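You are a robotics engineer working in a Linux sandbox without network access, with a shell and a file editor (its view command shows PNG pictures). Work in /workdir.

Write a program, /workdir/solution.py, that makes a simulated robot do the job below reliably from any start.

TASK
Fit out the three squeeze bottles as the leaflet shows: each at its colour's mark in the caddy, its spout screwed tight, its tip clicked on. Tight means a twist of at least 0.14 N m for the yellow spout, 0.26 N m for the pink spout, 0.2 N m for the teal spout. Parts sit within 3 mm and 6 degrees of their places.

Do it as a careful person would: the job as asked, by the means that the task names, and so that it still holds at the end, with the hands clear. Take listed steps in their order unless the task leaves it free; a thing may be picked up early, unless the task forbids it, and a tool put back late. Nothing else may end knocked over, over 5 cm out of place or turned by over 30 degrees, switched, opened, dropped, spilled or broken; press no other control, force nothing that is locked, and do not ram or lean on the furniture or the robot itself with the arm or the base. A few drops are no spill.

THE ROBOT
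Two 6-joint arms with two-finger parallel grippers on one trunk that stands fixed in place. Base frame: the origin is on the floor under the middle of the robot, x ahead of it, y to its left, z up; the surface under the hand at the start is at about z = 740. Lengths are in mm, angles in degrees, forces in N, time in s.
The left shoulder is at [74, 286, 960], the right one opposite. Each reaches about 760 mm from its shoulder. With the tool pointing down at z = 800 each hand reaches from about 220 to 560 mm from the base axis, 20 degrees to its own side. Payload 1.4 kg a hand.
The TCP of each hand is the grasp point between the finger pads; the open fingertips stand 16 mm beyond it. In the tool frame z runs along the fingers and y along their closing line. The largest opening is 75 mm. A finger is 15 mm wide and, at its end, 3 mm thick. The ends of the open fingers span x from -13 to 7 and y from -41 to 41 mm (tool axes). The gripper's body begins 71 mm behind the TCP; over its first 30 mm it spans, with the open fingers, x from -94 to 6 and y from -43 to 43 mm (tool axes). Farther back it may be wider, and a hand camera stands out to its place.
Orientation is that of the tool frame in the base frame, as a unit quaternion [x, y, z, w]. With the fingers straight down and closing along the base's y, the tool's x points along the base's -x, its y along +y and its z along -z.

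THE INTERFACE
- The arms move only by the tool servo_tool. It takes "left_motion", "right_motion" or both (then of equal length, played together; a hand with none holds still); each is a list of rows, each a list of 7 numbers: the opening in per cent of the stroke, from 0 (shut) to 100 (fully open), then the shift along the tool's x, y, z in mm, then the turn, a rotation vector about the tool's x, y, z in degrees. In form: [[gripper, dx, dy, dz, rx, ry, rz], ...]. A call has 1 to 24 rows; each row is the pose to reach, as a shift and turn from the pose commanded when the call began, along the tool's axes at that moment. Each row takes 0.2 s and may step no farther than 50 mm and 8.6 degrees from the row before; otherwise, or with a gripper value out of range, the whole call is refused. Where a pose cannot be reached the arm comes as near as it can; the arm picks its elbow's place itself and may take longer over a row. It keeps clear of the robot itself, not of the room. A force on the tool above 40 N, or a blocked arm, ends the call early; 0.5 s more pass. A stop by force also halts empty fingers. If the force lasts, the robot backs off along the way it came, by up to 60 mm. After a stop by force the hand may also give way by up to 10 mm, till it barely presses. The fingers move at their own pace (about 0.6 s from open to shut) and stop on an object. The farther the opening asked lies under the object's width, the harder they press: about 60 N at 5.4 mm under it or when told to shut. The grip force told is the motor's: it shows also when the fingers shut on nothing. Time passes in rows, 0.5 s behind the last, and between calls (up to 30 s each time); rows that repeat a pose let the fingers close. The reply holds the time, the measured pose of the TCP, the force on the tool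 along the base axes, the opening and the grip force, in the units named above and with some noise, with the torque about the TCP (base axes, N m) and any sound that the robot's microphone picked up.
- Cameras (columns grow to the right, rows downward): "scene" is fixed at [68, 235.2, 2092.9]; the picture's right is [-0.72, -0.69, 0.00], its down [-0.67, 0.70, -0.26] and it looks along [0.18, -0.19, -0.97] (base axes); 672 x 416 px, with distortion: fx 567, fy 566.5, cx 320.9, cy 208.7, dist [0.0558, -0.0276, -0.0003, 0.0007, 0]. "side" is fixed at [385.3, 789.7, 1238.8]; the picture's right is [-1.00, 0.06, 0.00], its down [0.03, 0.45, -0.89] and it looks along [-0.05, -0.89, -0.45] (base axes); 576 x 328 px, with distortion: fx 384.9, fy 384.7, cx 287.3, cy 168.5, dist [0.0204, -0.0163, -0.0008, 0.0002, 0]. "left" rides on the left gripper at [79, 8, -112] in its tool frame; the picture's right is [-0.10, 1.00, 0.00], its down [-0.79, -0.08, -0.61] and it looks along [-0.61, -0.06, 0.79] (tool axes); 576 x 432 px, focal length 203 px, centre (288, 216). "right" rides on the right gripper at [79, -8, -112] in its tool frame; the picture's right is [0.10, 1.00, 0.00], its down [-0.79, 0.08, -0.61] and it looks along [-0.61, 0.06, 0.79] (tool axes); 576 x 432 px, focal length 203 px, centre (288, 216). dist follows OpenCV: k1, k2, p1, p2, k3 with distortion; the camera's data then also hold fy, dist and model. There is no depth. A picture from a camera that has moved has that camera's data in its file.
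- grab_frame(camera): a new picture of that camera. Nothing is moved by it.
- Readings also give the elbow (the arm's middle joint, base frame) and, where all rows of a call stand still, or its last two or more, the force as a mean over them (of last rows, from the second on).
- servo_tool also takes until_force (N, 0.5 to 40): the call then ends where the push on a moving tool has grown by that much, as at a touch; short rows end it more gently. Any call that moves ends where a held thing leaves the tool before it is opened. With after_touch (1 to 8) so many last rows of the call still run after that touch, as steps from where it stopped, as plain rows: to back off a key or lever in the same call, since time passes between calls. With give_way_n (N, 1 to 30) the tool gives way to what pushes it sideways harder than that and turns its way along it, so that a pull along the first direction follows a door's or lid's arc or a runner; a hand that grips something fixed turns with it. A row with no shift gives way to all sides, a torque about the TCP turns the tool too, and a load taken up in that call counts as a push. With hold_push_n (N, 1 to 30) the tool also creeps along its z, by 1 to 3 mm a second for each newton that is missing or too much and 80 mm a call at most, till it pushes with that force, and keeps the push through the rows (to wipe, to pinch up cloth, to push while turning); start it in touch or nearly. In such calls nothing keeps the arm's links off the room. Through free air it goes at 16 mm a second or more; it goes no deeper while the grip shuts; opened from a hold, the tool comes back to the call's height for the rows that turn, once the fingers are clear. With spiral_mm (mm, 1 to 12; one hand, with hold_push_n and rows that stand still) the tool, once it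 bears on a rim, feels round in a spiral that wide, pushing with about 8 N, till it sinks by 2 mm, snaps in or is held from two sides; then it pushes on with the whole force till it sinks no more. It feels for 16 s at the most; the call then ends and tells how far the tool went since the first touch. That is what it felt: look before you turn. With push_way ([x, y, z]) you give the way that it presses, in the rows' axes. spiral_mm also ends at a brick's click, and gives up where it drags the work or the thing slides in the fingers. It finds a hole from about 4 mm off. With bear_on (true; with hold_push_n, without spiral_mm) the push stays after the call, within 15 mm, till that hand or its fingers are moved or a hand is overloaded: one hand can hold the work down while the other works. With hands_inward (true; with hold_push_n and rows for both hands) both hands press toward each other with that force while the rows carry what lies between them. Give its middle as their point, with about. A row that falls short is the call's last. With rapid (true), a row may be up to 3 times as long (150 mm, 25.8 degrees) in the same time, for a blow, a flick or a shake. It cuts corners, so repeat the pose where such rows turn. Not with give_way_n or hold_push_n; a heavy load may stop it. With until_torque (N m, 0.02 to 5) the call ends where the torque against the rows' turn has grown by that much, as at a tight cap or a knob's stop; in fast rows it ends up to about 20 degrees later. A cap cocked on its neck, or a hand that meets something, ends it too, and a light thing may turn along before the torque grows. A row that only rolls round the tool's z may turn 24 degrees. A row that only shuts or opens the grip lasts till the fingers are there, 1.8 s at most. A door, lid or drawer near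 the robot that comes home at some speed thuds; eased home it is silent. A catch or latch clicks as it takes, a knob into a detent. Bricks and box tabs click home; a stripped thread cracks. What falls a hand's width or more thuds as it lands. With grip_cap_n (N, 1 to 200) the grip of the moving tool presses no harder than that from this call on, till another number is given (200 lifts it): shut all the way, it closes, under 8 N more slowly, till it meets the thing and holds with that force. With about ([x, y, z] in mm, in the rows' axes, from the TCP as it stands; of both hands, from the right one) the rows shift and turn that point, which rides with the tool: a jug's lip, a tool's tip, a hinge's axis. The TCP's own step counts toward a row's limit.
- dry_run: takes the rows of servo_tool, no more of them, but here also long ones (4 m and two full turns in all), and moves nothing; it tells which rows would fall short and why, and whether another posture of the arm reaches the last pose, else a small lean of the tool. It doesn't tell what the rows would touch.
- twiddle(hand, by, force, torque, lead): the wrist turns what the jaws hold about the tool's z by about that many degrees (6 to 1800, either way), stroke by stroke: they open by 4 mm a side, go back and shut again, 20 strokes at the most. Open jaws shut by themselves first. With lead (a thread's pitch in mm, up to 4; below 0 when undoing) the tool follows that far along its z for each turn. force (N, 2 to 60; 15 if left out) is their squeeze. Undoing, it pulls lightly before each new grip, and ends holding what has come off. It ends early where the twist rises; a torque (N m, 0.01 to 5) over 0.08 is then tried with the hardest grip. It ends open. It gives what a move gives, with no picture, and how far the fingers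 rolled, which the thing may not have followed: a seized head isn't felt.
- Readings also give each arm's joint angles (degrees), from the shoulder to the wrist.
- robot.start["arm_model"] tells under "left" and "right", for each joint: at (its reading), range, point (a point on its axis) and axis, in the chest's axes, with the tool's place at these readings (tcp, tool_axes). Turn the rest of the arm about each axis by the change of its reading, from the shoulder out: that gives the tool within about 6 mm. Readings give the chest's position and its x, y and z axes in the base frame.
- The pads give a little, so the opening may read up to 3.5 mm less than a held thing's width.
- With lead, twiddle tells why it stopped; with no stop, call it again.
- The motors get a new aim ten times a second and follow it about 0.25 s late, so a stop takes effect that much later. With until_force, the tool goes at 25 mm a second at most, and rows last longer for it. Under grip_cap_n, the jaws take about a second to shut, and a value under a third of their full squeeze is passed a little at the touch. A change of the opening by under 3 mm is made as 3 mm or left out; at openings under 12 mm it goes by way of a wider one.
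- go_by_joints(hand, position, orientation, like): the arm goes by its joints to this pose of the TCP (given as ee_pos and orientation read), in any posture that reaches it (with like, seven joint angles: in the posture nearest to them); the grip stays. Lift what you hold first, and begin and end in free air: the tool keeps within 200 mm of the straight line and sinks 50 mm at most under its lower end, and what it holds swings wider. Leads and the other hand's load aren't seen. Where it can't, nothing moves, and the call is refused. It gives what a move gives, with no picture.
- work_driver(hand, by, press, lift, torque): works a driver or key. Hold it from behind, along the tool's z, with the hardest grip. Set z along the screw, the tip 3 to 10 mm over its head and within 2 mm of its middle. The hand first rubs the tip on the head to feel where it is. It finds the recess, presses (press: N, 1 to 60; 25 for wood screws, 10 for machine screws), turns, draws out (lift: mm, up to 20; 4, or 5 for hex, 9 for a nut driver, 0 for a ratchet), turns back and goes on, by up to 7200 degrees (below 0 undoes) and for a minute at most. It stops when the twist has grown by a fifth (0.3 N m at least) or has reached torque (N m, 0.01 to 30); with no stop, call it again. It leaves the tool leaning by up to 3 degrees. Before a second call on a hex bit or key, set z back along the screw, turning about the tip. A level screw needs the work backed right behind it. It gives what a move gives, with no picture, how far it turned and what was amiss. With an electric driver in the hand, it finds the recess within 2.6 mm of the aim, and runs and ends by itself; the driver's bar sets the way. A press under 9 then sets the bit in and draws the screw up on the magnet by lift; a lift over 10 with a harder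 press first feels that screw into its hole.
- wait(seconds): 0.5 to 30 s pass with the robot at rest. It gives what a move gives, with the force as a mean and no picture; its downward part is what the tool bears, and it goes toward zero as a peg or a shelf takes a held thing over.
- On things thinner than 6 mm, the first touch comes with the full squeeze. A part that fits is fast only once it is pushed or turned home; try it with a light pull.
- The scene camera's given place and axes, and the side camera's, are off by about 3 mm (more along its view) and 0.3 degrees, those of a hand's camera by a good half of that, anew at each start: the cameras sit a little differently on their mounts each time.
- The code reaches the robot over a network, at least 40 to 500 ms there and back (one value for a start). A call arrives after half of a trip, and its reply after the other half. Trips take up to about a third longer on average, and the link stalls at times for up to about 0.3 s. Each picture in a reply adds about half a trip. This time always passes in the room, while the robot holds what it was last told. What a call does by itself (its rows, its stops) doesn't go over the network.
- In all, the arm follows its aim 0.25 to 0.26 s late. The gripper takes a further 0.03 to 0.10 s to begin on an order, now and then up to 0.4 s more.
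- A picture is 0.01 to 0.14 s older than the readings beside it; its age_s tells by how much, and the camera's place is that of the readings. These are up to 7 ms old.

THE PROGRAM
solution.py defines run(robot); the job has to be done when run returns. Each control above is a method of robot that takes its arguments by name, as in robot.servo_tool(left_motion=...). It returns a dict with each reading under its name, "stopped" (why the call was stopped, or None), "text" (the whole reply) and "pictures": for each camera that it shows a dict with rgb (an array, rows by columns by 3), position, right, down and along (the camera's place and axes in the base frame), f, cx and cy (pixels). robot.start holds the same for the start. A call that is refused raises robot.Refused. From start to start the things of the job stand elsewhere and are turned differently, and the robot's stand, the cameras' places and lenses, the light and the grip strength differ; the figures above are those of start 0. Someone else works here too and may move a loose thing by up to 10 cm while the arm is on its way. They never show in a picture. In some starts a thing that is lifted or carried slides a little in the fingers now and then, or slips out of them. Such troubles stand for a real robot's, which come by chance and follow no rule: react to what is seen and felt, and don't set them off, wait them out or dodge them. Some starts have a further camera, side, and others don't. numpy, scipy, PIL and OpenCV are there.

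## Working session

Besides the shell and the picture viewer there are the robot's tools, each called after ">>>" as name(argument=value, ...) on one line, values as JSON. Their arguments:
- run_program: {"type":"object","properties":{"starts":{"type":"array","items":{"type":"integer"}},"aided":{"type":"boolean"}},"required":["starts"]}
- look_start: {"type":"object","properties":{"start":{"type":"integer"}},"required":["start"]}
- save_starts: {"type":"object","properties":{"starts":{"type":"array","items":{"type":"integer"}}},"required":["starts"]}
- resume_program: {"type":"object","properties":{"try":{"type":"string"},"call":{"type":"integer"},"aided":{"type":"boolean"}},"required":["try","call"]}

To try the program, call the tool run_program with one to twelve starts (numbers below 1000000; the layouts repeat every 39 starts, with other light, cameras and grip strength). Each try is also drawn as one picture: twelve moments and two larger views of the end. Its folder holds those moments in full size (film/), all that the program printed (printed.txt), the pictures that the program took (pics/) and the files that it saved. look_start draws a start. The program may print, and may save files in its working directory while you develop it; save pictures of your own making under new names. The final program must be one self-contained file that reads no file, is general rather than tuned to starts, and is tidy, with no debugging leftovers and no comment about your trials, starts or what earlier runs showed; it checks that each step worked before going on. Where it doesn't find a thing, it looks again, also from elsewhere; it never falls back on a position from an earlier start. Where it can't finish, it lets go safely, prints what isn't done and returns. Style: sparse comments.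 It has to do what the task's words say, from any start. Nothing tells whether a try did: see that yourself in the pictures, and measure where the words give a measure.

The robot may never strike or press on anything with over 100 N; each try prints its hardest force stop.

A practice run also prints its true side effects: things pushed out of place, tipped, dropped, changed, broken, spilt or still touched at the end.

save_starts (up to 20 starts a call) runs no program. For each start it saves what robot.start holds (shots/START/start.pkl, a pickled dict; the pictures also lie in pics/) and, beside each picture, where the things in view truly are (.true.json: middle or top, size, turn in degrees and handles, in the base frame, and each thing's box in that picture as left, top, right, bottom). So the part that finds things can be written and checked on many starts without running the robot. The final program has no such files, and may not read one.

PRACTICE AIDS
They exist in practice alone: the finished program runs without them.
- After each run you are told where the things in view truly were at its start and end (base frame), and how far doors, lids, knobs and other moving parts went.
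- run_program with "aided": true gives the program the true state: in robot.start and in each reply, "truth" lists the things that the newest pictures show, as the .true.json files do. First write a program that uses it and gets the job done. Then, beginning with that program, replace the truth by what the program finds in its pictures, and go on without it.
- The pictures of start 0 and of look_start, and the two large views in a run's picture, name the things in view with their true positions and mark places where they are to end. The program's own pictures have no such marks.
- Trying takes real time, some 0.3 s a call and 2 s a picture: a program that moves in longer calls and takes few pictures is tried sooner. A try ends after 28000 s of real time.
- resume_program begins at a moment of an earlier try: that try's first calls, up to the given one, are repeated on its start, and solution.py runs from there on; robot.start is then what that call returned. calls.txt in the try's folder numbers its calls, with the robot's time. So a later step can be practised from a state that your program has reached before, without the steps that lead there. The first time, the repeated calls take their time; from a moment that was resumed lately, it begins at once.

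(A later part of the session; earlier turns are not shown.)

```bash
cd /workdir/dev; ls; ls src; wc -l src/*; cat build.py
```

```text
a.png
build.py
cal.pkl
debug.py
e1.py
e2.py
e3.py
e4.py
e5.py
e_common.py
ed.py
fake.py
i_handle_old.py
kin.py
lv.py
lv2.py
mv.py
n.sh
out
ov.py
p1.py
p2.py
pm.py
redump.py
rel.py
replay.py
restate.py
rv.py
src
src_old1
t0.py
t1.py
t10.py
t11.py
t12.py
t13.py
t14.py
t15.py
t16.py
t17.py
t18.py
t19.py
t2.py
t20.py
t21.py
t22.py
t23.py
t24.py
t25.py
t26.py
t27.py
t28.py
t29.py
t3.py
t30.py
t31.py
t32.py
t4.py
t5.py
t6.py
t7.py
t8.py
t9.py
v0.py
x1.py
x2.py
x3.py
x_base.py
a_geometry.py
b_shapes.py
c_pictures.py
d_arm.py
e_world.py
f_parts.py
g_survey.py
h_plan.py
i_station.py
j_handle.py
k_fit.py
l_run.py
   194 src/a_geometry.py
   148 src/b_shapes.py
   272 src/c_pictures.py
   260 src/d_arm.py
   327 src/e_world.py
   145 src/f_parts.py
    89 src/g_survey.py
   194 src/h_plan.py
   163 src/i_station.py
   204 src/j_handle.py
   145 src/k_fit.py
   126 src/l_run.py
  2267 total
import glob,sys
def source(upto='z'):
    return ''.join(open(f).read() for f in sorted(glob.glob('/workdir/dev/src/*.py')) if f.split('/')[-1][0]<=upto)
if __name__=='__main__':
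    s=source()+''.join('\n\n'+open('/workdir/dev/'+f).read() for f in sys.argv[1:])
    open('/workdir/solution.py','w').write(s); compile(s,'solution.py','exec'); print(len(s.splitlines()),'lines')
```

```bash
cd /workdir/dev; cat src/a_geometry.py src/b_shapes.py
```

```text
"""Fits out three squeeze bottles: bottles into the caddy, spouts screwed on, tips clicked on."""
import collections
import copy
import functools
import itertools

import cv2
import numpy as np
from scipy.spatial.transform import Rotation

rad, norm = np.radians, np.linalg.norm

# ---------------------------------------------------------------- geometry

UP = np.array([0.0, 0.0, 1.0])
DOWN = np.diag([-1.0, 1.0, -1.0])


def unit(v):
    return v / norm(v)


def cross(a, b):
    return a[..., [1, 2, 0]] * b[..., [2, 0, 1]] - a[..., [2, 0, 1]] * b[..., [1, 2, 0]]


def rot(v):
    t = norm(v)
    if t < 1e-12:
        return np.eye(3)
    k = np.array([[0, -v[2], v[1]], [v[2], 0, -v[0]], [-v[1], v[0], 0]]) / t
    return np.eye(3) + np.sin(t) * k + (1 - np.cos(t)) * k @ k


def rotvec(R):
    return Rotation.from_matrix(R).as_rotvec()


def rx(a):
    c, s = np.cos(a), np.sin(a)
    return np.array([[1, 0, 0], [0, c, -s], [0, s, c]])


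def ry(a):
    c, s = np.cos(a), np.sin(a)
    return np.array([[c, 0, s], [0, 1, 0], [-s, 0, c]])


def rz(a):
    c, s = np.cos(a), np.sin(a)
    return np.array([[c, -s, 0], [s, c, 0], [0, 0, 1]])


def pose(R, p):
    T = np.eye(4)
    T[:3, :3], T[:3, 3] = R, p
    return T


def inv(T):
    return pose(T[:3, :3].T, -T[:3, :3].T @ T[:3, 3])


def apply(T, P):
    return np.asarray(P, float) @ T[:3, :3].T + T[:3, 3]


def local(T, P):
    return (P - T[:3, 3]) @ T[:3, :3]


def shifted(T, d):
    return pose(T[:3, :3], T[:3, 3] + d)


def lifted(T, mm):
    return shifted(T, UP * mm)


def backed(T, mm):
    return shifted(T, -mm * T[:3, 2])


def bearing(v):
    return np.degrees(np.arctan2(v[1], v[0]))


def angle(u, v):
    return np.degrees(np.arccos(np.clip(u @ v, -1, 1)))


def direction(tilt, heading):
    return rz(rad(heading)) @ ry(rad(tilt)) @ UP


def frame(axis):
    """Axes with z along axis and y level."""
    return rz(np.arctan2(axis[1], axis[0])) @ ry(np.arccos(np.clip(axis[2], -1, 1)))


def attitude(heading, lean=0.0):
    """Tool axes: the camera stands behind the heading and sinks with a positive lean."""
    return rz(rad(heading)) @ ry(-rad(lean)) @ DOWN


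def circle(n):
    t = np.arange(n) * 2 * np.pi / n
    return np.c_[np.cos(t), np.sin(t), np.zeros(n)]


def rectangle(a, b, z=0.0):
    return np.array([[a, -b, z], [a, b, z], [-a, b, z], [-a, -b, z]], float)


def grid(*axes):
    return np.stack(np.meshgrid(*axes, indexing='ij'), -1).reshape(-1, len(axes)).astype(float)


def box_points(low, high, step):
    P = grid(*[np.linspace(a, b, int((b - a) / step) + 2) for a, b in zip(low, high)])
    return P[((P == low) | (P == high)).any(1)]


def box_distance(P, T, half):
    q = np.abs(T[:3, :3].T @ P.T - (T[:3, 3] @ T[:3, :3])[:, None]) - half[:, None]
    return np.sqrt((np.maximum(q, 0) ** 2).sum(0)) + np.minimum(q.max(0), 0)


def distances(A, B):
    """From each point of A to each point of B."""
    return np.sqrt(np.abs((A * A) @ np.ones((3, 1)) + (B * B) @ np.ones(3) - 2 * A @ B.T))


# ---------------------------------------------------------------- arm kinematics

SIDE = {'left': 1.0, 'right': -1.0}
UPPER_ARM, FOREARM, WRIST_DROP = 264.0, np.array([245.0, 0.0, 60.0]), 74.0
TCP_FROM_KNUCKLE = np.array([44.0, 0.0, 166.3])
LOW = rad([-148, -88, -88, -178, -88, -118])
HIGH = rad([148, 118, 85, -2, 88, 118])


def arm_base(hand):
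    return np.array([60.0, 300.0 * SIDE[hand], 960.0])


def chain(hand, a):
    """A point on each joint's axis, those axes and the tool's pose, for the joint angles a."""
    R1 = rz(a[0])
    R4 = R1 @ ry(a[1] + a[2] + a[3])
    R5 = R4 @ rx(a[4])
    R = R5 @ rz(a[5]) @ DOWN
    base = arm_base(hand)
    shoulder = base + 20 * R1[:, 0]
    elbow = shoulder + UPPER_ARM * (R1 @ ry(a[1]))[:, 2]
    wrist = elbow + R1 @ ry(a[1] + a[2]) @ FOREARM
    knuckle = wrist - WRIST_DROP * R4[:, 2]
    return (np.array([base, shoulder, elbow, wrist, knuckle, knuckle]),
            np.array([UP, R1[:, 1], R1[:, 1], R1[:, 1], R4[:, 0], R5[:, 2]]),
            pose(R, knuckle + R @ TCP_FROM_KNUCKLE))


def fk(hand, a):
    return chain(hand, a)[2]


def jacobian(hand, a, point):
    origins, axes, _ = chain(hand, a)
    return np.vstack([cross(axes, point - origins).T, axes.T])


def ik(hand, T):
    """Elbow-up joint angles for a tool pose; None where it is too far or too near."""
    w = T[:3, 3] - T[:3, :3] @ TCP_FROM_KNUCKLE - arm_base(hand)
    yaw = np.arctan2(w[1], w[0])
    M = rz(-yaw) @ T[:3, :3] @ DOWN
    pitch = np.arctan2(M[0, 2], M[2, 2])
    r = np.hypot(w[0], w[1]) - 20 + WRIST_DROP * np.sin(pitch)
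    z = w[2] + WRIST_DROP * np.cos(pitch)
    d, fore = np.hypot(r, z), norm(FOREARM)
    if not 60 < d < UPPER_ARM + fore - 0.5:
        return None
    upper = np.arctan2(r, z) - np.arccos((UPPER_ARM ** 2 + d * d - fore ** 2) / (2 * UPPER_ARM * d))
    lower = np.arctan2(FOREARM[2], FOREARM[0]) - np.arctan2(z - UPPER_ARM * np.cos(upper), r - UPPER_ARM * np.sin(upper))
    return np.array([yaw, upper, lower - upper, pitch - lower,
                     np.arcsin(np.clip(-M[1, 2], -1, 1)), np.arctan2(M[1, 0], M[1, 1])])


def leeway(a):
    """Degrees left to the nearest joint limit or to the stretched elbow."""
    if a is None:
        return -90.0
    return np.degrees(min((a - LOW).min(), (HIGH - a).min(), a[2] + rad(62)))



# ---------------------------------------------------------------- shapes of the things

TABLE, BOARD_TOP = 740.0, 749.0
BOARD_HALF = np.array([280.0, 100.0, 4.5])
CADDY_HALF = np.array([100.0, 36.0, 18.0])
HOLE_RADIUS, HOLE_DEPTH = 22.5, 28.0
HOLES = {'pink': 0.0, 'yellow': -62.0, 'teal': 62.0}
TWIST = {'pink': 0.26, 'yellow': 0.14, 'teal': 0.2}
SHEET, SHEET_HALF = pose(rx(rad(61.1)), [0, 63, 132.5]), np.array([210.0, 151.0, 2.0])
STAND, STAND_HALF = pose(np.eye(3), [-138, 0, 770]), np.array([300.0, 425.0, 80.0])
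TRUNK, TRUNK_HALF = pose(np.eye(3), [0, 0, 1100]), np.array([70.0, 200.0, 250.0])
LABEL = (40.3, 69.8)


class Shape:
    """A solid of revolution, as convex sections of (height, radius), with the tilts at which it can rest."""

    def __init__(self, name, sections, rests, coloured=None):
        self.name, self.rests = name, rests
        self.sections = [np.array(s, float) for s in sections]
        self.length = self.sections[-1][-1, 0]
        self.radius = self.sections[0][:, 1].max()
        self.span = np.hypot(self.length / 2, self.radius)
        self.rings = [self.surface(s, 40) for s in self.sections]
        self.coloured = [self.surface(s, 16) for s in coloured or sections]
        heights = [np.linspace(s[0, 0], s[-1, 0], int(np.ptp(s[:, 0]) / 9) + 2) for s in self.sections]
        self.cloud = np.vstack([self.surface(zip(h, np.interp(h, *s.T)), 16) for h, s in zip(heights, self.sections)])

    @staticmethod
    def surface(profile, n):
        return np.vstack([circle(n) * r + UP * h for h, r in profile])

    def radius_at(self, h):
        return max(np.interp(h, *s.T, left=0, right=0) for s in self.sections)

    def distance(self, P):
        r, h = np.hypot(P[:, 0], P[:, 1]), P[:, 2]
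        pairs = [(r - np.interp(h, *s.T), np.maximum(s[0, 0] - h, h - s[-1, 0])) for s in self.sections]
        return np.min([np.hypot(np.maximum(a, 0), np.maximum(b, 0)) + np.minimum(np.maximum(a, b), 0)
                       for a, b in pairs], 0)


BOTTLE = Shape('bottle', [[(0, 19.5), (2, 21.4), (78, 21.4), (83, 19.8), (88, 16), (90.5, 13)], [(90.5, 12.6), (103, 12.6), (105, 13.1)]], (0, 90, 180),
               coloured=[[(LABEL[0], 21.4), (LABEL[1], 21.4)]])
SPOUT = Shape('spout', [[(0, 15.8), (15, 15.9), (15.9, 15.3)], [(15.9, 6.7), (30, 5.8)], [(30, 2.8), (37, 2.8), (42, 1.5)]], (0, 90, 118))
TIP = Shape('tip', [[(0, 6.2), (17, 6.2), (18.9, 4.5)]], (0, 90, 180))


class Caddy:
    """The caddy's shape about its middle."""

    name = 'caddy'
    cloud = box_points(-CADDY_HALF, CADDY_HALF, 16)

    @staticmethod
    def distance(P):
        radial = np.hypot(np.minimum(np.abs(P[:, 0]), np.abs(np.abs(P[:, 0]) - HOLES['teal'])), P[:, 1])
        hollow = np.minimum(HOLE_RADIUS - radial, P[:, 2] - CADDY_HALF[2] + HOLE_DEPTH)
        return np.maximum(box_distance(P, np.eye(4), CADDY_HALF), hollow)


# The fingers, as rows of (z, rear edge x, thickness); their front edge is straight.
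FINGER = np.array([(15.5, -3, 2.5), (12, -6, 3.5), (5, -13, 4.3), (-10, -27, 7.3), (-25, -42, 12.6),
                   (-40, -63, 19), (-46, -78, 21.4), (-51, -92, 24), (-62, -92, 24)])
FINGER_FRONT = 6.5
PAD = ((-7.5, 0, 0), (7.5, 3, 16))
FINGERTIP_ALLOWANCE = 3.5
HAND_BOXES = [((-94, -45, -88), (7, 45, -62)), ((-75, -31, -200), (-13, 31, -88))]


def finger_points(heights, step):
    """Points on the finger of the tool's +y side, with the jaws shut."""
    rows = []
    for z in heights:
        rear, thick = (np.interp(-z, -FINGER[:, 0], FINGER[:, i]) for i in (1, 2))
        rows.append(grid(np.linspace(rear, FINGER_FRONT, int((FINGER_FRONT - rear) / step) + 2), [0, thick], [z]))
    return np.vstack(rows)


def both_fingers(P, opening):
    P = P + [0, opening / 2, 0]
    return [P, P * [1, -1, 1]]


FINGER_CLOUD = np.vstack([box_points(*PAD, 6), finger_points([5, 0], 7), finger_points([-7, -15, -24, -33, -42, -51, -62], 14)])
FINGER_PIECES = [finger_points(z, 200) for z in ([15.5, 12, 5, -10], [-10, -25, -40], [-40, -51, -62])]
HAND_CLOUD = {hand: np.vstack([box_points(*b, 22) for b in HAND_BOXES]
                              + [box_points((72, 8 * s - 13, -136), (98, 8 * s + 13, -109), 14),
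                                 box_points((-13, 8 * s - 12, -140), (72, 8 * s + 12, -118), 25)])
              for hand, s in SIDE.items()}


def hand_points(hand, opening):
    return np.concatenate(both_fingers(FINGER_CLOUD, opening) + [HAND_CLOUD[hand]])


def hand_distance(P, opening):
    """Distance from the hand, for points in its tool's axes."""
    boxes = HAND_BOXES + [((-13, -21, -140), (98, 21, -109))]
    boxes += [((rear, opening / 2, z), (FINGER_FRONT, opening / 2 + thick, top))
              for top, (z, rear, thick) in zip(FINGER[:-1, 0], FINGER[1:])]
    low, high = np.transpose(boxes, (1, 2, 0))[..., None]
    Q = np.array([P[:, 0], np.abs(P[:, 1]), P[:, 2]])[:, None]
    q = np.maximum(low - Q, Q - high)
    return (np.sqrt((np.maximum(q, 0) ** 2).sum(0)) + np.minimum(q.max(0), 0)).min(0)


BALL_RADII = np.array([48.0] * 6 + [42.0] * 4 + [40.0, 42.0])


def arm_balls(hand, a):
    """Centres and radii of balls that cover the arm's links."""
    (_, shoulder, elbow, wrist, knuckle, _), axes, _ = chain(hand, a)
    steps = np.arange(5)[:, None]
    return np.concatenate([shoulder + (elbow - shoulder) * steps / 4, elbow + (wrist - elbow) * (steps + 1) / 5,
                           [knuckle, knuckle + 60 * axes[4]]]), BALL_RADII


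class Part:
    def __init__(self, colour, shape):
        self.colour, self.shape = colour, shape
        self.moves = 0
        self.forget()

    def forget(self):
        self.T = self.on_caddy = None
        self.ends_known = self.shape is not TIP
        self.turn, self.done = 0.0, False

    def __str__(self):
        return f'{self.colour} {self.shape.name}'.strip()

    def point(self, h):
        return self.T[:3, 3] + h * self.T[:3, 2]

    @property
    def middle(self):
        return self.point(self.shape.length / 2)

    @property
    def axis(self):
        return self.T[:3, 2]

    @property
    def tilt(self):
        return angle(self.axis, UP)
```

```bash
cd /workdir/dev; cat src/c_pictures.py src/d_arm.py
```

```text
# ---------------------------------------------------------------- pictures

RED, BLUE, GREY, TINT = np.array([[1, 0, 0], [0, 0, 1], [-1, 0, 1], [-1, 2, -1]], np.float32)
COLOUR = {'yellow': TINT, 'pink': -TINT / 2, 'teal': TINT}


class Shot:
    """A hand camera's picture with the place that it was taken from."""

    def __init__(self, picture):
        self.rgb = cv2.GaussianBlur(picture['rgb'].astype(np.float32), (0, 0), 0.6)
        U, _, V = np.linalg.svd(np.array([picture['right'], picture['down'], picture['along']]).T)
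        self.T = pose(U @ V, picture['position'])
        self.f, self.centre = picture['f'], np.array([picture['cx'], picture['cy']]) - 0.5
        self.size = np.array(self.rgb.shape[1::-1])
        self.covered = np.zeros(self.rgb.shape[:2], np.uint8)
        self.solids, self.masks, self.found = [], {}, {}
        self.faintest = np.clip(4 * np.median(np.abs((self.rgb[::4, 2::4] - self.rgb[::4, :-2:4]) @ TINT)), 3.5, 9)

    @property
    def eye(self):
        return self.T[:3, 3]

    def project(self, P):
        c = local(self.T, P)
        return self.centre + self.f * c[..., :2] / np.maximum(c[..., 2:], 1.0)

    def ray(self, uv):
        return unit(self.T[:3, :3] @ np.r_[(uv - self.centre) / self.f, 1])

    def slope(self, P, normal):
        """Pixels that each point's image moves along its normal for a millimetre along each base axis."""
        c = local(self.T, P)
        return np.c_[normal, -(normal * c[:, :2]).sum(1) / c[:, 2]] * self.f / c[:, 2:] @ self.T[:3, :3].T

    def sample(self, uv, image=None):
        uv = np.atleast_2d(uv).astype(np.float32)
        flat = uv if uv.ndim == 3 else uv[:, None]
        values = cv2.remap(self.rgb if image is None else image, flat[..., 0], flat[..., 1], cv2.INTER_LINEAR,
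                           borderMode=cv2.BORDER_REPLICATE)
        return values if uv.ndim == 3 else values[:, 0]

    def in_clear(self, uv):
        inside = ((uv > 1) & (uv < self.size - 2)).all(-1)
        at = np.clip(np.round(uv).astype(int), 0, self.size - 1)
        return inside & (self.covered[at[..., 1], at[..., 0]] == 0)

    def cover(self, pieces, rim):
        """Marks what the given convex pieces of the robot hide."""
        mask = np.zeros_like(self.covered)
        for P in pieces:
            P = P[local(self.T, P)[:, 2] > 8]
            if len(P) > 2:
                cv2.fillConvexPoly(mask, cv2.convexHull(np.clip(self.project(P), -3000, 3000).round().astype(np.int32)), 1)
        self.covered |= cv2.dilate(mask, cv2.getStructuringElement(cv2.MORPH_ELLIPSE, (2 * rim + 1,) * 2))

    def belies(self, name):
        found, seen = self.found.get(name, (0, 0))
        return seen > 50 and found < 0.25 * seen

    def sees(self, P, but=(), rim=1.5):
        """Tells for each point whether it is in the picture, with neither robot nor known thing before it."""
        seen = self.in_clear(self.project(P)) & (local(self.T, P)[:, 2] > 20)
        for thing, T in self.solids:
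            if thing in but or not seen.any():
                continue
            start, end = local(T, self.eye), local(T, P[seen])
            if thing == 'caddy':
                with np.errstate(divide='ignore', invalid='ignore'):
                    a, b = (-CADDY_HALF - start) / (end - start), (CADDY_HALF - start) / (end - start)
                entry = np.minimum(a, b).max(1)
                seen[seen] = (entry > np.maximum(a, b).min(1)) | (entry > 1) | (entry < 0)
                continue
            way = (end - start) / norm(end - start, axis=1, keepdims=True)
            middle, span = UP * thing.shape.length / 2, thing.shape.span
            along = way @ (middle - start)
            near = norm(start + way * along[:, None] - middle, axis=1) < span + rim
            if near.any():
                steps = np.minimum(along[near, None] + np.linspace(-span, span, 15), norm(end - start, axis=1)[near, None])
                gaps = thing.shape.distance((start + way[near, None] * steps[..., None]).reshape(-1, 3))
                near[near] = gaps.reshape(-1, 15).min(1) < rim
                seen[seen] = ~near
        return seen

    def normals(self, P, along, outward):
        uv = self.project(P)
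        t, out = self.project(P + 0.1 * along) - uv, self.project(P + 0.1 * outward) - uv
        n = np.c_[t[:, 1], -t[:, 0]] / (norm(t, axis=1, keepdims=True) + 1e-9)
        return n * np.sign((n * out).sum(1))[:, None]

    def edges(self, P, normal, weights, reach, least=12.0, shift=0.0):
        """Offsets along the normals to where the weighted colour falls off, and which of them were found."""
        if not len(P):
            return np.zeros(0), np.zeros(0, bool)
        steps = np.arange(-reach - 1.5, reach + 1.51, 0.5)
        uv = (self.project(P) + shift)[:, None] + steps[:, None] * normal[:, None]
        aside = normal[:, None, ::-1] * [0.9, -0.9]
        values = (sum(self.sample(uv + k * aside) for k in (-1, 0, 1)) * np.reshape(weights, (-1, 1, 3))).sum(2) / 3
        drop, steps = values[:, :-4] - values[:, 4:], steps[2:-2]
        score = drop * self.in_clear(uv[:, 2:-2]) * np.exp(-0.5 * (steps / reach) ** 2)
        k, i = score[:, 1:-1].argmax(1) + 1, np.arange(len(P))
        before, peak, after = drop[i, k - 1], drop[i, k], drop[i, k + 1]
        offset = steps[k] + 0.25 * (before - after) / np.minimum(before - 2 * peak + after, -1e-6)
        return offset, (peak > least) & (score[i, k] > 0) & (peak >= before) & (peak >= after)

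    def colour_mask(self, colour):
        if not self.masks:
            total = self.rgb.sum(2) + 30
            tint, warmth = self.rgb @ TINT / total, self.rgb @ -GREY / total
            usable = (self.covered == 0) & (total > 85)
            tint -= np.median(tint[usable][::7])
            found = {'yellow': (tint > 0.065) & (warmth > 0.25), 'pink': tint < -0.28, 'teal': (tint > 0.075) & (warmth < -0.05)}
            self.masks = {name: (mask & usable).astype(np.uint8) for name, mask in found.items()}
        return self.masks[colour]


def trust(residual, scale):
    return 1 / (1 + (residual / scale) ** 2) ** 2


def polyline(corners, step):
    """Points along a level, anticlockwise outline, with their ways along it and out of it."""
    P, along = [], []
    for a, b in zip(corners, np.roll(corners, -1, 0)):
        n = max(int(norm(b - a) / step), 1)
        P.append(a + np.outer((np.arange(n) + 0.5) / n, b - a))
        along.append(np.tile(unit(b - a), (n, 1)))
    along = np.vstack(along)
    return np.vstack(P), along, cross(along, UP)


def outline(shot, shape, T):
    """Points of a part's outline in a picture, their outward normals there, and which lie on its coloured surface."""
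    hulls = []
    for ring in shape.rings:
        P = apply(T, ring)
        uv = shot.project(P).astype(np.float32)
        order = cv2.convexHull(uv, returnPoints=False)[:, 0]
        hulls.append((P[order], uv[order]))
    points, normals = [], []
    for k, (P, uv) in enumerate(hulls):
        side = np.roll(uv, -1, 0) - uv
        length = norm(side, axis=1) + 1e-6
        ends = np.cumsum(length)
        at = np.linspace(0, ends[-1], int(np.clip(ends[-1] / 1.5, 16, 140)), endpoint=False)
        i = np.searchsorted(ends, at, side='right')
        share = ((at - ends[i] + length[i]) / length[i])[:, None]
        Q, q = P[i] + share * (np.roll(P, -1, 0) - P)[i], uv[i] + share * side[i]
        free = np.ones(len(Q), bool)
        for _, other in hulls[:k] + hulls[k + 1:]:
            way = np.roll(other, -1, 0) - other
            out = np.c_[way[:, 1], -way[:, 0]] / (norm(way, axis=1, keepdims=True) + 1e-6)
            free &= (q @ out.T - (other * out).sum(1)).max(1) > 1
        points.append(Q[free])
        normals.append((np.c_[side[i, 1], -side[i, 0]] / length[i, None])[free])
    P, n = np.vstack(points), np.vstack(normals)
    if shape is not BOTTLE:
        return P, n, np.ones(len(P), bool)
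    h = local(T, P)[:, 2]
    coloured = (h > LABEL[0]) & (h < LABEL[1])
    for height, sign in zip(LABEL, (-1, 1)):
        radial = circle(60) @ T[:3, :3].T
        rim = apply(T, UP * height) + radial * BOTTLE.radius
        front = ((shot.eye - rim) * radial).sum(1) > 0.2 * norm(shot.eye - rim, axis=1)
        P = np.vstack([P, rim[front]])
        n = np.vstack([n, shot.normals(rim[front], cross(radial[front], T[:3, 2]), sign * T[:3, 2])])
        coloured = np.r_[coloured, np.ones(front.sum(), bool)]
    return P, n, coloured


def paint(shot, shape, T, corner, size):
    """The coloured surface of a part, as it would show in a window of the picture."""
    mask = np.zeros(size[::-1], np.uint8)
    for P in shape.coloured:
        uv = shot.project(apply(T, P)) - corner
        out = uv - uv.mean(0)
        uv = ((uv - 0.45 * out / (norm(out, axis=1, keepdims=True) + 1e-6)) * 8).round().astype(np.int32)
        cv2.fillConvexPoly(mask, cv2.convexHull(uv), 1, shift=3)
    h = local(T, shot.eye)[2]
    if shape is BOTTLE and not LABEL[0] < h < LABEL[1]:
        cv2.fillConvexPoly(mask, cv2.convexHull(uv[:16] if h < LABEL[0] else uv[16:]), 0, shift=3)
    return mask


def in_view(shot, part, P, n):
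    """Which points of a part's outline are seen, and not against something of its own colour."""
    seen = shot.sees(P, but=(part,))
    for other, T in shot.solids:
        if other not in ('caddy', part) and other.colour == part.colour and local(shot.T, T[:3, 3])[2] > 60 and len(P):
            seen &= shot.sample(shot.project(P) + 2 * n, paint(shot, other.shape, T, 0, shot.size)) == 0
    return seen


def showing(shot, part, T):
    """The share of a part's outline that is in view, and how much of that borders on its colour."""
    if local(shot.T, T[:3, 3])[2] < 60:
        return 0.0, 1.0
    P, n, coloured = outline(shot, part.shape, T)
    seen = in_view(shot, part, P, n)
    inside = (shot.project(P) - 2 * n)[seen & coloured]
    return seen.mean(), shot.sample(inside, shot.colour_mask(part.colour)).mean() if len(inside) > 8 else 1.0


def moved(T, twist, about):
    R = rot(twist[3:])
    return pose(R @ T[:3, :3], about + twist[:3] + R @ (T[:3, 3] - about))


def fit_part(part, T, shots, prior, reaches=(4, 2.5, 1.5, 1.5), doubt=0.7):
    """Moves a part's outline onto the edges in the pictures; gives its pose and the share of the outline found.

    Each picture may slip by as much as its camera's place is in doubt (mm)."""
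    shape, count = part.shape, 6 + 2 * len(shots)
    slips, share = np.zeros(count - 6), 0.0
    stiffness = np.repeat([(norm(shot.eye - T[:3, 3]) / shot.f / d) ** 2
                           for shot, d in zip(shots, np.broadcast_to(doubt, len(shots)))], 2)
    for reach in reaches:
        middle = apply(T, UP * shape.length / 2)
        rows, offsets, weights, tried = [], [], [], 0.0
        for i, shot in enumerate(shots):
            P, n, coloured = outline(shot, shape, T)
            seen = in_view(shot, part, P, n)
            P, n, coloured = P[seen], n[seen], coloured[seen]
            offset, ok = shot.edges(P, n, np.where(coloured[:, None], COLOUR[part.colour], BLUE), reach,
                                    shot.faintest, slips[2 * i:2 * i + 2])
            g, weight = shot.slope(P[ok], n[ok]), np.where(coloured, 2.0, 0.7)
            J = np.zeros((len(g), count))
            J[:, :6], J[:, 6 + 2 * i:8 + 2 * i] = np.c_[g, cross(P[ok] - middle, g)], n[ok]
            rows.append(J)
            offsets.append(offset[ok])
            weights.append(weight[ok])
            tried += weight.sum()
        J, offset, weight = np.vstack(rows), np.concatenate(offsets), np.concatenate(weights)
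        base = prior(T)
        K = np.zeros((len(base), count))
        for j, nudge in enumerate(np.diag([0.01] * 3 + [0.001] * 3)):
            K[:, j] = (prior(moved(T, nudge, middle)) - base) / nudge[j]
        held_back = K.T @ K + np.diag(np.r_[[0.01] * 3, [10.0] * 3, stiffness])
        pull, step = K.T @ base + np.r_[np.zeros(6), stiffness * slips], np.zeros(count)
        for scale in (reach, reach / 2, reach / 2):
            w = weight * trust(J @ step - offset, scale)
            step = np.linalg.solve(J.T @ (J * w[:, None]) + held_back, J.T @ (w * offset) - pull)
        share = weight @ np.exp(-0.5 * ((J @ step - offset) / 0.7) ** 2) / max(tried, 24)
        step[3:6] -= T[:3, 2] * (step[3:6] @ T[:3, 2])
        T, slips = moved(T, step[:6], middle), slips + step[6:]
    return T, share


def calibrate_mount(shot, opening):
    """The camera's place on the hand, from the fingers' outline in a picture whose pose is given in tool axes."""
    z = np.arange(13.0, -46, -1.0)
    edge = np.c_[np.full(len(z), FINGER_FRONT), np.interp(-z, -FINGER[:, 0], FINGER[:, 2]), z]
    P = np.vstack(both_fingers(edge, opening))
    along = np.vstack([np.gradient(side, axis=0) for side in both_fingers(edge, opening)])
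    outward = np.sign(P * [0, 1, 0])
    ends = np.vstack(both_fingers(grid([FINGER_FRONT], [0.6, 1.0, 1.4, 1.8], [FINGER[0, 0] - 0.5]), opening))
    rail = grid([FINGER_FRONT], np.sign(shot.eye[1]) * np.arange(5, 26, 2), [-64])
    P = np.vstack([P, ends, rail])
    along = np.vstack([along, np.tile([0, 1.0, 0], (len(ends) + len(rail), 1))])
    outward = np.vstack([outward, np.tile(UP, (len(ends) + len(rail), 1))])
    given = shot.eye.copy()
    for reach in (10, 7, 4, 3, 2, 2):
        n = shot.normals(P, along, outward)
        offset, ok = shot.edges(P, n, -RED, reach, 8.0)
        J, shift = -shot.slope(P[ok], n[ok]), np.zeros(3)
        for scale in (reach, reach / 2):
            w = trust(J @ shift - offset[ok], scale)
            shift = np.linalg.solve(J.T @ (J * w[:, None]) + np.eye(3) / 3, J.T @ (w * offset[ok]) + (given - shot.eye) / 3)
        shot.T = shifted(shot.T, shift)
    return shot.T


# ---------------------------------------------------------------- moving an arm

FRICTION = rad([0.35, 1.2, 0.9, 0.7, 0.55, 0.55])
STICK_SLIP = rad([0.12, 0.5, 0.35, 0.15, 0.13, 0.13])
BACKLASH = rad(0.13)
STIFFNESS = np.array([80.0, 80, 80, 10, 10, 10]) * 1000
# Spread of an arm's errors: joint offsets, base shift and tilt, tool shift and turn, and the joints' passing play.
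ARM_SPREAD = np.r_[rad([2.0] * 6), [6.0] * 3, rad([0.3] * 2), [1.5] * 3, rad([0.6] * 3), rad([0.16] * 6)]
LEVER_LENGTHS = np.array([500.0, 550, 400, 240, 180, 120])
PAD_MIDDLE = np.array([0.0, 0.0, 9.0])


class Trouble(Exception):
    """A step went wrong; the scene has to be looked at again."""


class Shifted(Trouble):
    """A part lies a little otherwise than planned for."""


def between(A, B, step, turn=7.0):
    """Poses on the straight way from A to B."""
    shift, spin = B[:3, 3] - A[:3, 3], rotvec(B[:3, :3] @ A[:3, :3].T)
    n = int(max(norm(shift) / step, np.degrees(norm(spin)) / turn)) + 1
    return [pose(rot(spin * s) @ A[:3, :3], A[:3, 3] + shift * s) for s in np.arange(1, n + 1) / n]


def search_way(from_start, from_goal, free):
    """Grows ways from both ends at random till two of them can be joined."""
    random = np.random.default_rng(0)
    ends = np.array([from_start[0][0], from_goal[0][0]])
    for ways, others in [(from_start, from_goal), (from_goal, from_start)] * 400:
        aim = random.uniform(ends.min(0) - rad([35, 50, 40, 40, 40, 30]), ends.max(0) + rad([35, 0, 20, 40, 40, 30]))
        way = min(ways, key=lambda way: norm(way[-1] - aim))
        a = way[-1] + (aim - way[-1]) * min(1, 0.5 / norm(aim - way[-1]))
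        if leeway(a) > 1 and free(way[-1], a):
            ways.append(way + [a])
            other = min(others, key=lambda way: norm(way[-1] - a))
            if free(a, other[-1]):
                return (ways[-1] + other[::-1])[::1 if ways is from_start else -1][1:]
    return None


class Arm:
    def __init__(self, world, hand, error):
        self.world, self.hand, self.error = world, hand, error
        self.aim = self.read()
        self.opening = 75.0
        self.held = self.grasp = self.steadies = None
        self.lag = {1: FRICTION.copy(), -1: -FRICTION}
        self.last_way = np.zeros(6)
        self.seen_at = self.joints
        self.camera = self.given_camera = None

    def reading(self, name):
        return np.array(self.world.reply[f'{self.hand}_{name}'], float)

    def read(self):
        return pose(Rotation.from_quat(self.reading('orientation')).as_matrix(), self.reading('ee_pos'))

    @property
    def joints(self):
        a = ik(self.hand, self.read())
        if a is None:
            q, s = self.reading('joint angles'), SIDE[self.hand]
            a = rad([-s * q[0], q[1], q[3] - 90, q[4] - 90, s * (q[5] - 90), s * q[6]])
        return a - BACKLASH * self.last_way

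    @property
    def width(self):
        return float(self.reading('gripper_width'))

    @property
    def engaged(self):
        return self.held or self.steadies

    def tool(self, a=None, error=None):
        """The tool's true pose."""
        e = self.error if error is None else error
        T = fk(self.hand, (self.joints if a is None else a) + e[:6] + e[17:])
        return moved(T, np.r_[e[6:11], 0], arm_base(self.hand)) @ pose(rot(e[14:17]), e[11:14])

    def solve(self, T):
        """The joint angles that bring the tool truly to T, or None."""
        e, base = self.error, arm_base(self.hand)
        a = ik(self.hand, inv(moved(np.eye(4), np.r_[e[6:11], 0], base)) @ T @ inv(pose(rot(e[14:17]), e[11:14])))
        return None if a is None else a - e[:6] - e[17:]

    def body(self, a=None, width=None):
        """What the other arm has to keep clear of."""
        a = self.joints if a is None else a
        return *arm_balls(self.hand, a), self.tool(a), width or self.width

    def levers(self, a, point):
        """How a point of the tool shifts and turns with each joint."""
        a = a + self.error[:6]
        return jacobian(self.hand, a, apply(fk(self.hand, a), point))

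    def send(self, aims, **options):
        """Plays poses as rows; tells whether all of them ran."""
        if self.aim is None:
            self.regain()
        dense = []
        for T in aims:
            dense += between(dense[-1] if dense else self.aim, T, 48, 8.4)
        while dense:
            part, dense = dense[:24], dense[24:]
            steps = [inv(self.aim) @ T for T in part]
            rows = [[self.opening / 0.75, *D[:3, 3].tolist(), *np.degrees(rotvec(D[:3, :3])).tolist()] for D in steps]
            reply = self.world.call('servo_tool', **{self.hand + '_motion': rows}, **options)
            self.aim = part[-1]
            if reply['stopped'] or any('out of reach' in key for key in reply):
                note('STOPPED', reply['stopped'], [v for key, v in reply.items() if 'out of reach' in key])
                self.aim = None
                return False
        return True

    def regain(self):
        """After a stop the commanded pose is unknown: gives it anew."""
        T = self.read()
        self.world.call('go_by_joints', hand=self.hand, position=T[:3, 3].tolist(),
                        orientation=Rotation.from_matrix(T[:3, :3]).as_quat().tolist())
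        self.aim = T

    def follow(self, path, rest=3, learn=True, press=0.0):
        """Moves through joint angles, each joint led by as much as its friction holds it back.

        The soft joints are led on farther so as to press down by so many newtons (one value, or one a row)."""
        if self.aim is None:
            self.regain()
        start = self.joints
        turned, way, aims = start.copy(), np.zeros(6), []
        idle = start + BACKLASH * self.last_way + (self.lag[1] + self.lag[-1]) / 2
        for a, force in zip(path, np.broadcast_to(press, len(path))):
            moving = np.abs(a - turned) > rad(0.12)
            way[moving], turned[moving] = np.sign(a - turned)[moving], a[moving]
            led = np.where(way == 0, idle, turned + np.where(way > 0, self.lag[1], self.lag[-1]) + BACKLASH * way)
            if force:
                led = led - force * self.levers(a, PAD_MIDDLE)[2] / STIFFNESS
            aims.append(fk(self.hand, np.clip(led, LOW, HIGH)))
        if not self.send(aims + aims[-1:] * rest):
            raise Trouble(f'the {self.hand} arm was stopped')
        stirred = np.abs(self.joints - start) > rad(0.1)
        self.last_way = np.where(stirred & (way != 0), way, self.last_way)
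        if learn and rest > 1 and not (self.held and self.held.shape is Caddy):
            short = turned - self.joints
            for s in (1, -1):
                change = np.where(stirred, 0.35 * short, s * rad(0.15)) * (way == s)
                self.lag[s] = s * np.clip(s * (self.lag[s] + change), 0.1 * FRICTION, 2.5 * FRICTION)

    def straight(self, A, B, step):
        """Joint angles on the straight way from A to B, as far as the arm reaches."""
        return list(itertools.takewhile(lambda a: leeway(a) > -1, map(self.solve, between(A, B, step))))

    def line(self, T, step, partly=False):
        path = self.straight(self.tool(), T, step)
        if not partly and leeway(self.solve(T)) <= -1:
            raise Trouble('a straight move is out of reach')
        if path:
            self.follow(path)

    def bear(self, *forces):
        """Stays where it is and presses down by these forces in turn."""
        self.follow([self.joints] * len(forces), rest=2, learn=False, press=forces)

    def route(self, start, goal, room):
        """Joint angles by which the arm, with what it holds, gets from start to goal clear of everything."""
        other = self.world.other(self)
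        given = dict(but=(self.held, other.held), opening=max(self.width, 0 if self.held else self.opening),
                     beside=other.body(), load=self.held and apply(self.grasp, self.held.shape.cloud))
        ends = [(a, self.world.gaps(self, a, **given) - 1) for a in (start, goal)]
        ends = [(a, np.minimum(gaps, max(gaps.min(), 0) + room / 3)) for a, gaps in ends]

        def free(a, b):
            sweep, share, spare = np.abs(b - a) @ LEVER_LENGTHS + 1, 0.0, 0.0
            while share < 1:
                share = min(share + max(spare, 24) / sweep, 1.0)
                q = a + (b - a) * share
                need = np.minimum(*[gaps + np.degrees(np.abs(q - end).max()) * room / 30 for end, gaps in ends])
                spare = (self.world.gaps(self, q, **given) - np.minimum(need, room)).min()
                if spare < 0:
                    return False
            return True

        def raised(a):
            T = self.tool(a)
            above = [self.solve(W) for W in (lifted(T, 40), backed(T, 50), lifted(T, 90), lifted(T, 150))]
            folded = [a + rad([0, -t, t / 2, t / 2, 0, 0]) for t in (12, 25, 45)] + [a - rad([0, t, 0, 0, 0, 0]) for t in (12, 25)]
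            return [a] + [q for q in above + folded if leeway(q) > 1 and free(a, q)]

        if free(start, goal):
            return [goal]
        near_start, near_goal = raised(start), raised(goal)
        for a, b in sorted(itertools.product(near_start, near_goal), key=lambda p: norm(p[0] - start) + norm(p[1] - goal)):
            if free(a, b):
                return [a, b, goal]
        return search_way([[start, a] for a in near_start], [[goal, b] for b in near_goal], free) if room < 10 else None

    def travel(self, goal, rest=3, make_way=True):
        other = self.world.other(self)
        stops = self.route(self.joints, goal, 18)
        if not stops and make_way and other.park():
            stops = self.route(self.joints, goal, 18)
        stops = stops or self.route(self.joints, goal, 7)
        if not stops:
            note('NO WAY', np.degrees(self.joints), np.degrees(goal))
            raise Trouble(f'no free way for the {self.hand} arm')
        path = [self.joints]
        for b in stops:
            a = path[-1]
            ends = np.array([fk(self.hand, q)[:3, 3] for q in np.linspace(a, b, 6)])
            n = max(norm(np.diff(ends, axis=0), axis=1).sum() / (22 if self.held else 30), np.degrees(norm(b - a)) / 6)
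            if n > 0.01:
                s = np.linspace(0, 1, int(n) + 3)[1:]
                path += [a + (b - a) * share for share in (s + s * s * (3 - 2 * s)) / 2]
        self.follow(path[1:] or path, rest)

    def park(self):
        """Folds a free arm out of the way; tells whether it moved."""
        goal = rad([40 * SIDE[self.hand], 0, 0, -10, 0, 0])
        if self.engaged or np.abs(self.joints - goal).max() < rad(5):
            return False
        self.travel(goal, rest=1, make_way=False)
        return True

    def settle(self, T, within, point=PAD_MIDDLE, way=UP, along=1.0, tries=5):
        """Works a point of the tool toward its place at the pose T; gives the miss that is left.

        A miss along the given way counts only by the share along, and a turn about the upright hardly at all."""
        W = np.diag([1.0, 1, 1, 20, 20, 8])
        W[:3, :3] -= (1 - along) * np.outer(way, way)
        for left in range(tries, -1, -1):
            now, a = self.tool(), self.joints
            miss = W @ np.r_[apply(T, point) - apply(now, point), rotvec(T[:3, :3] @ now[:3, :3].T)]
            if not left or max(norm(miss[:3]), norm(miss[3:]) - 0.2) < within:
                break
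            J, options = W @ self.levers(a, point), []
            for chosen in list(itertools.product((0, 1), repeat=6))[1:]:
                step = np.linalg.solve((J * chosen).T @ (J * chosen) + 20 * np.eye(6), (J * chosen).T @ miss)
                if (np.abs(step) > rad(0.12)).sum() == sum(chosen):
                    options.append((norm(J @ step - miss) ** 2 + norm(J * STICK_SLIP * chosen) ** 2, step))
            if not options:
                break
            step = min(options, key=lambda o: o[0])[1]
            self.follow([a + step * share for share in ((0.5, 1) if np.abs(step).max() > rad(0.8) else (1,))], rest=2)
        return norm(miss[:3])

    def grip(self, opening, **options):
        if self.aim is None:
            self.regain()
        self.opening = opening
        self.send([self.aim] * 2, **options)
        return self.width

    def release(self, opening, retreat):
        self.grip(min(opening, 75.0))
        self.steadies = None
        self.line(backed(self.tool(), retreat), 7, partly=True)
```

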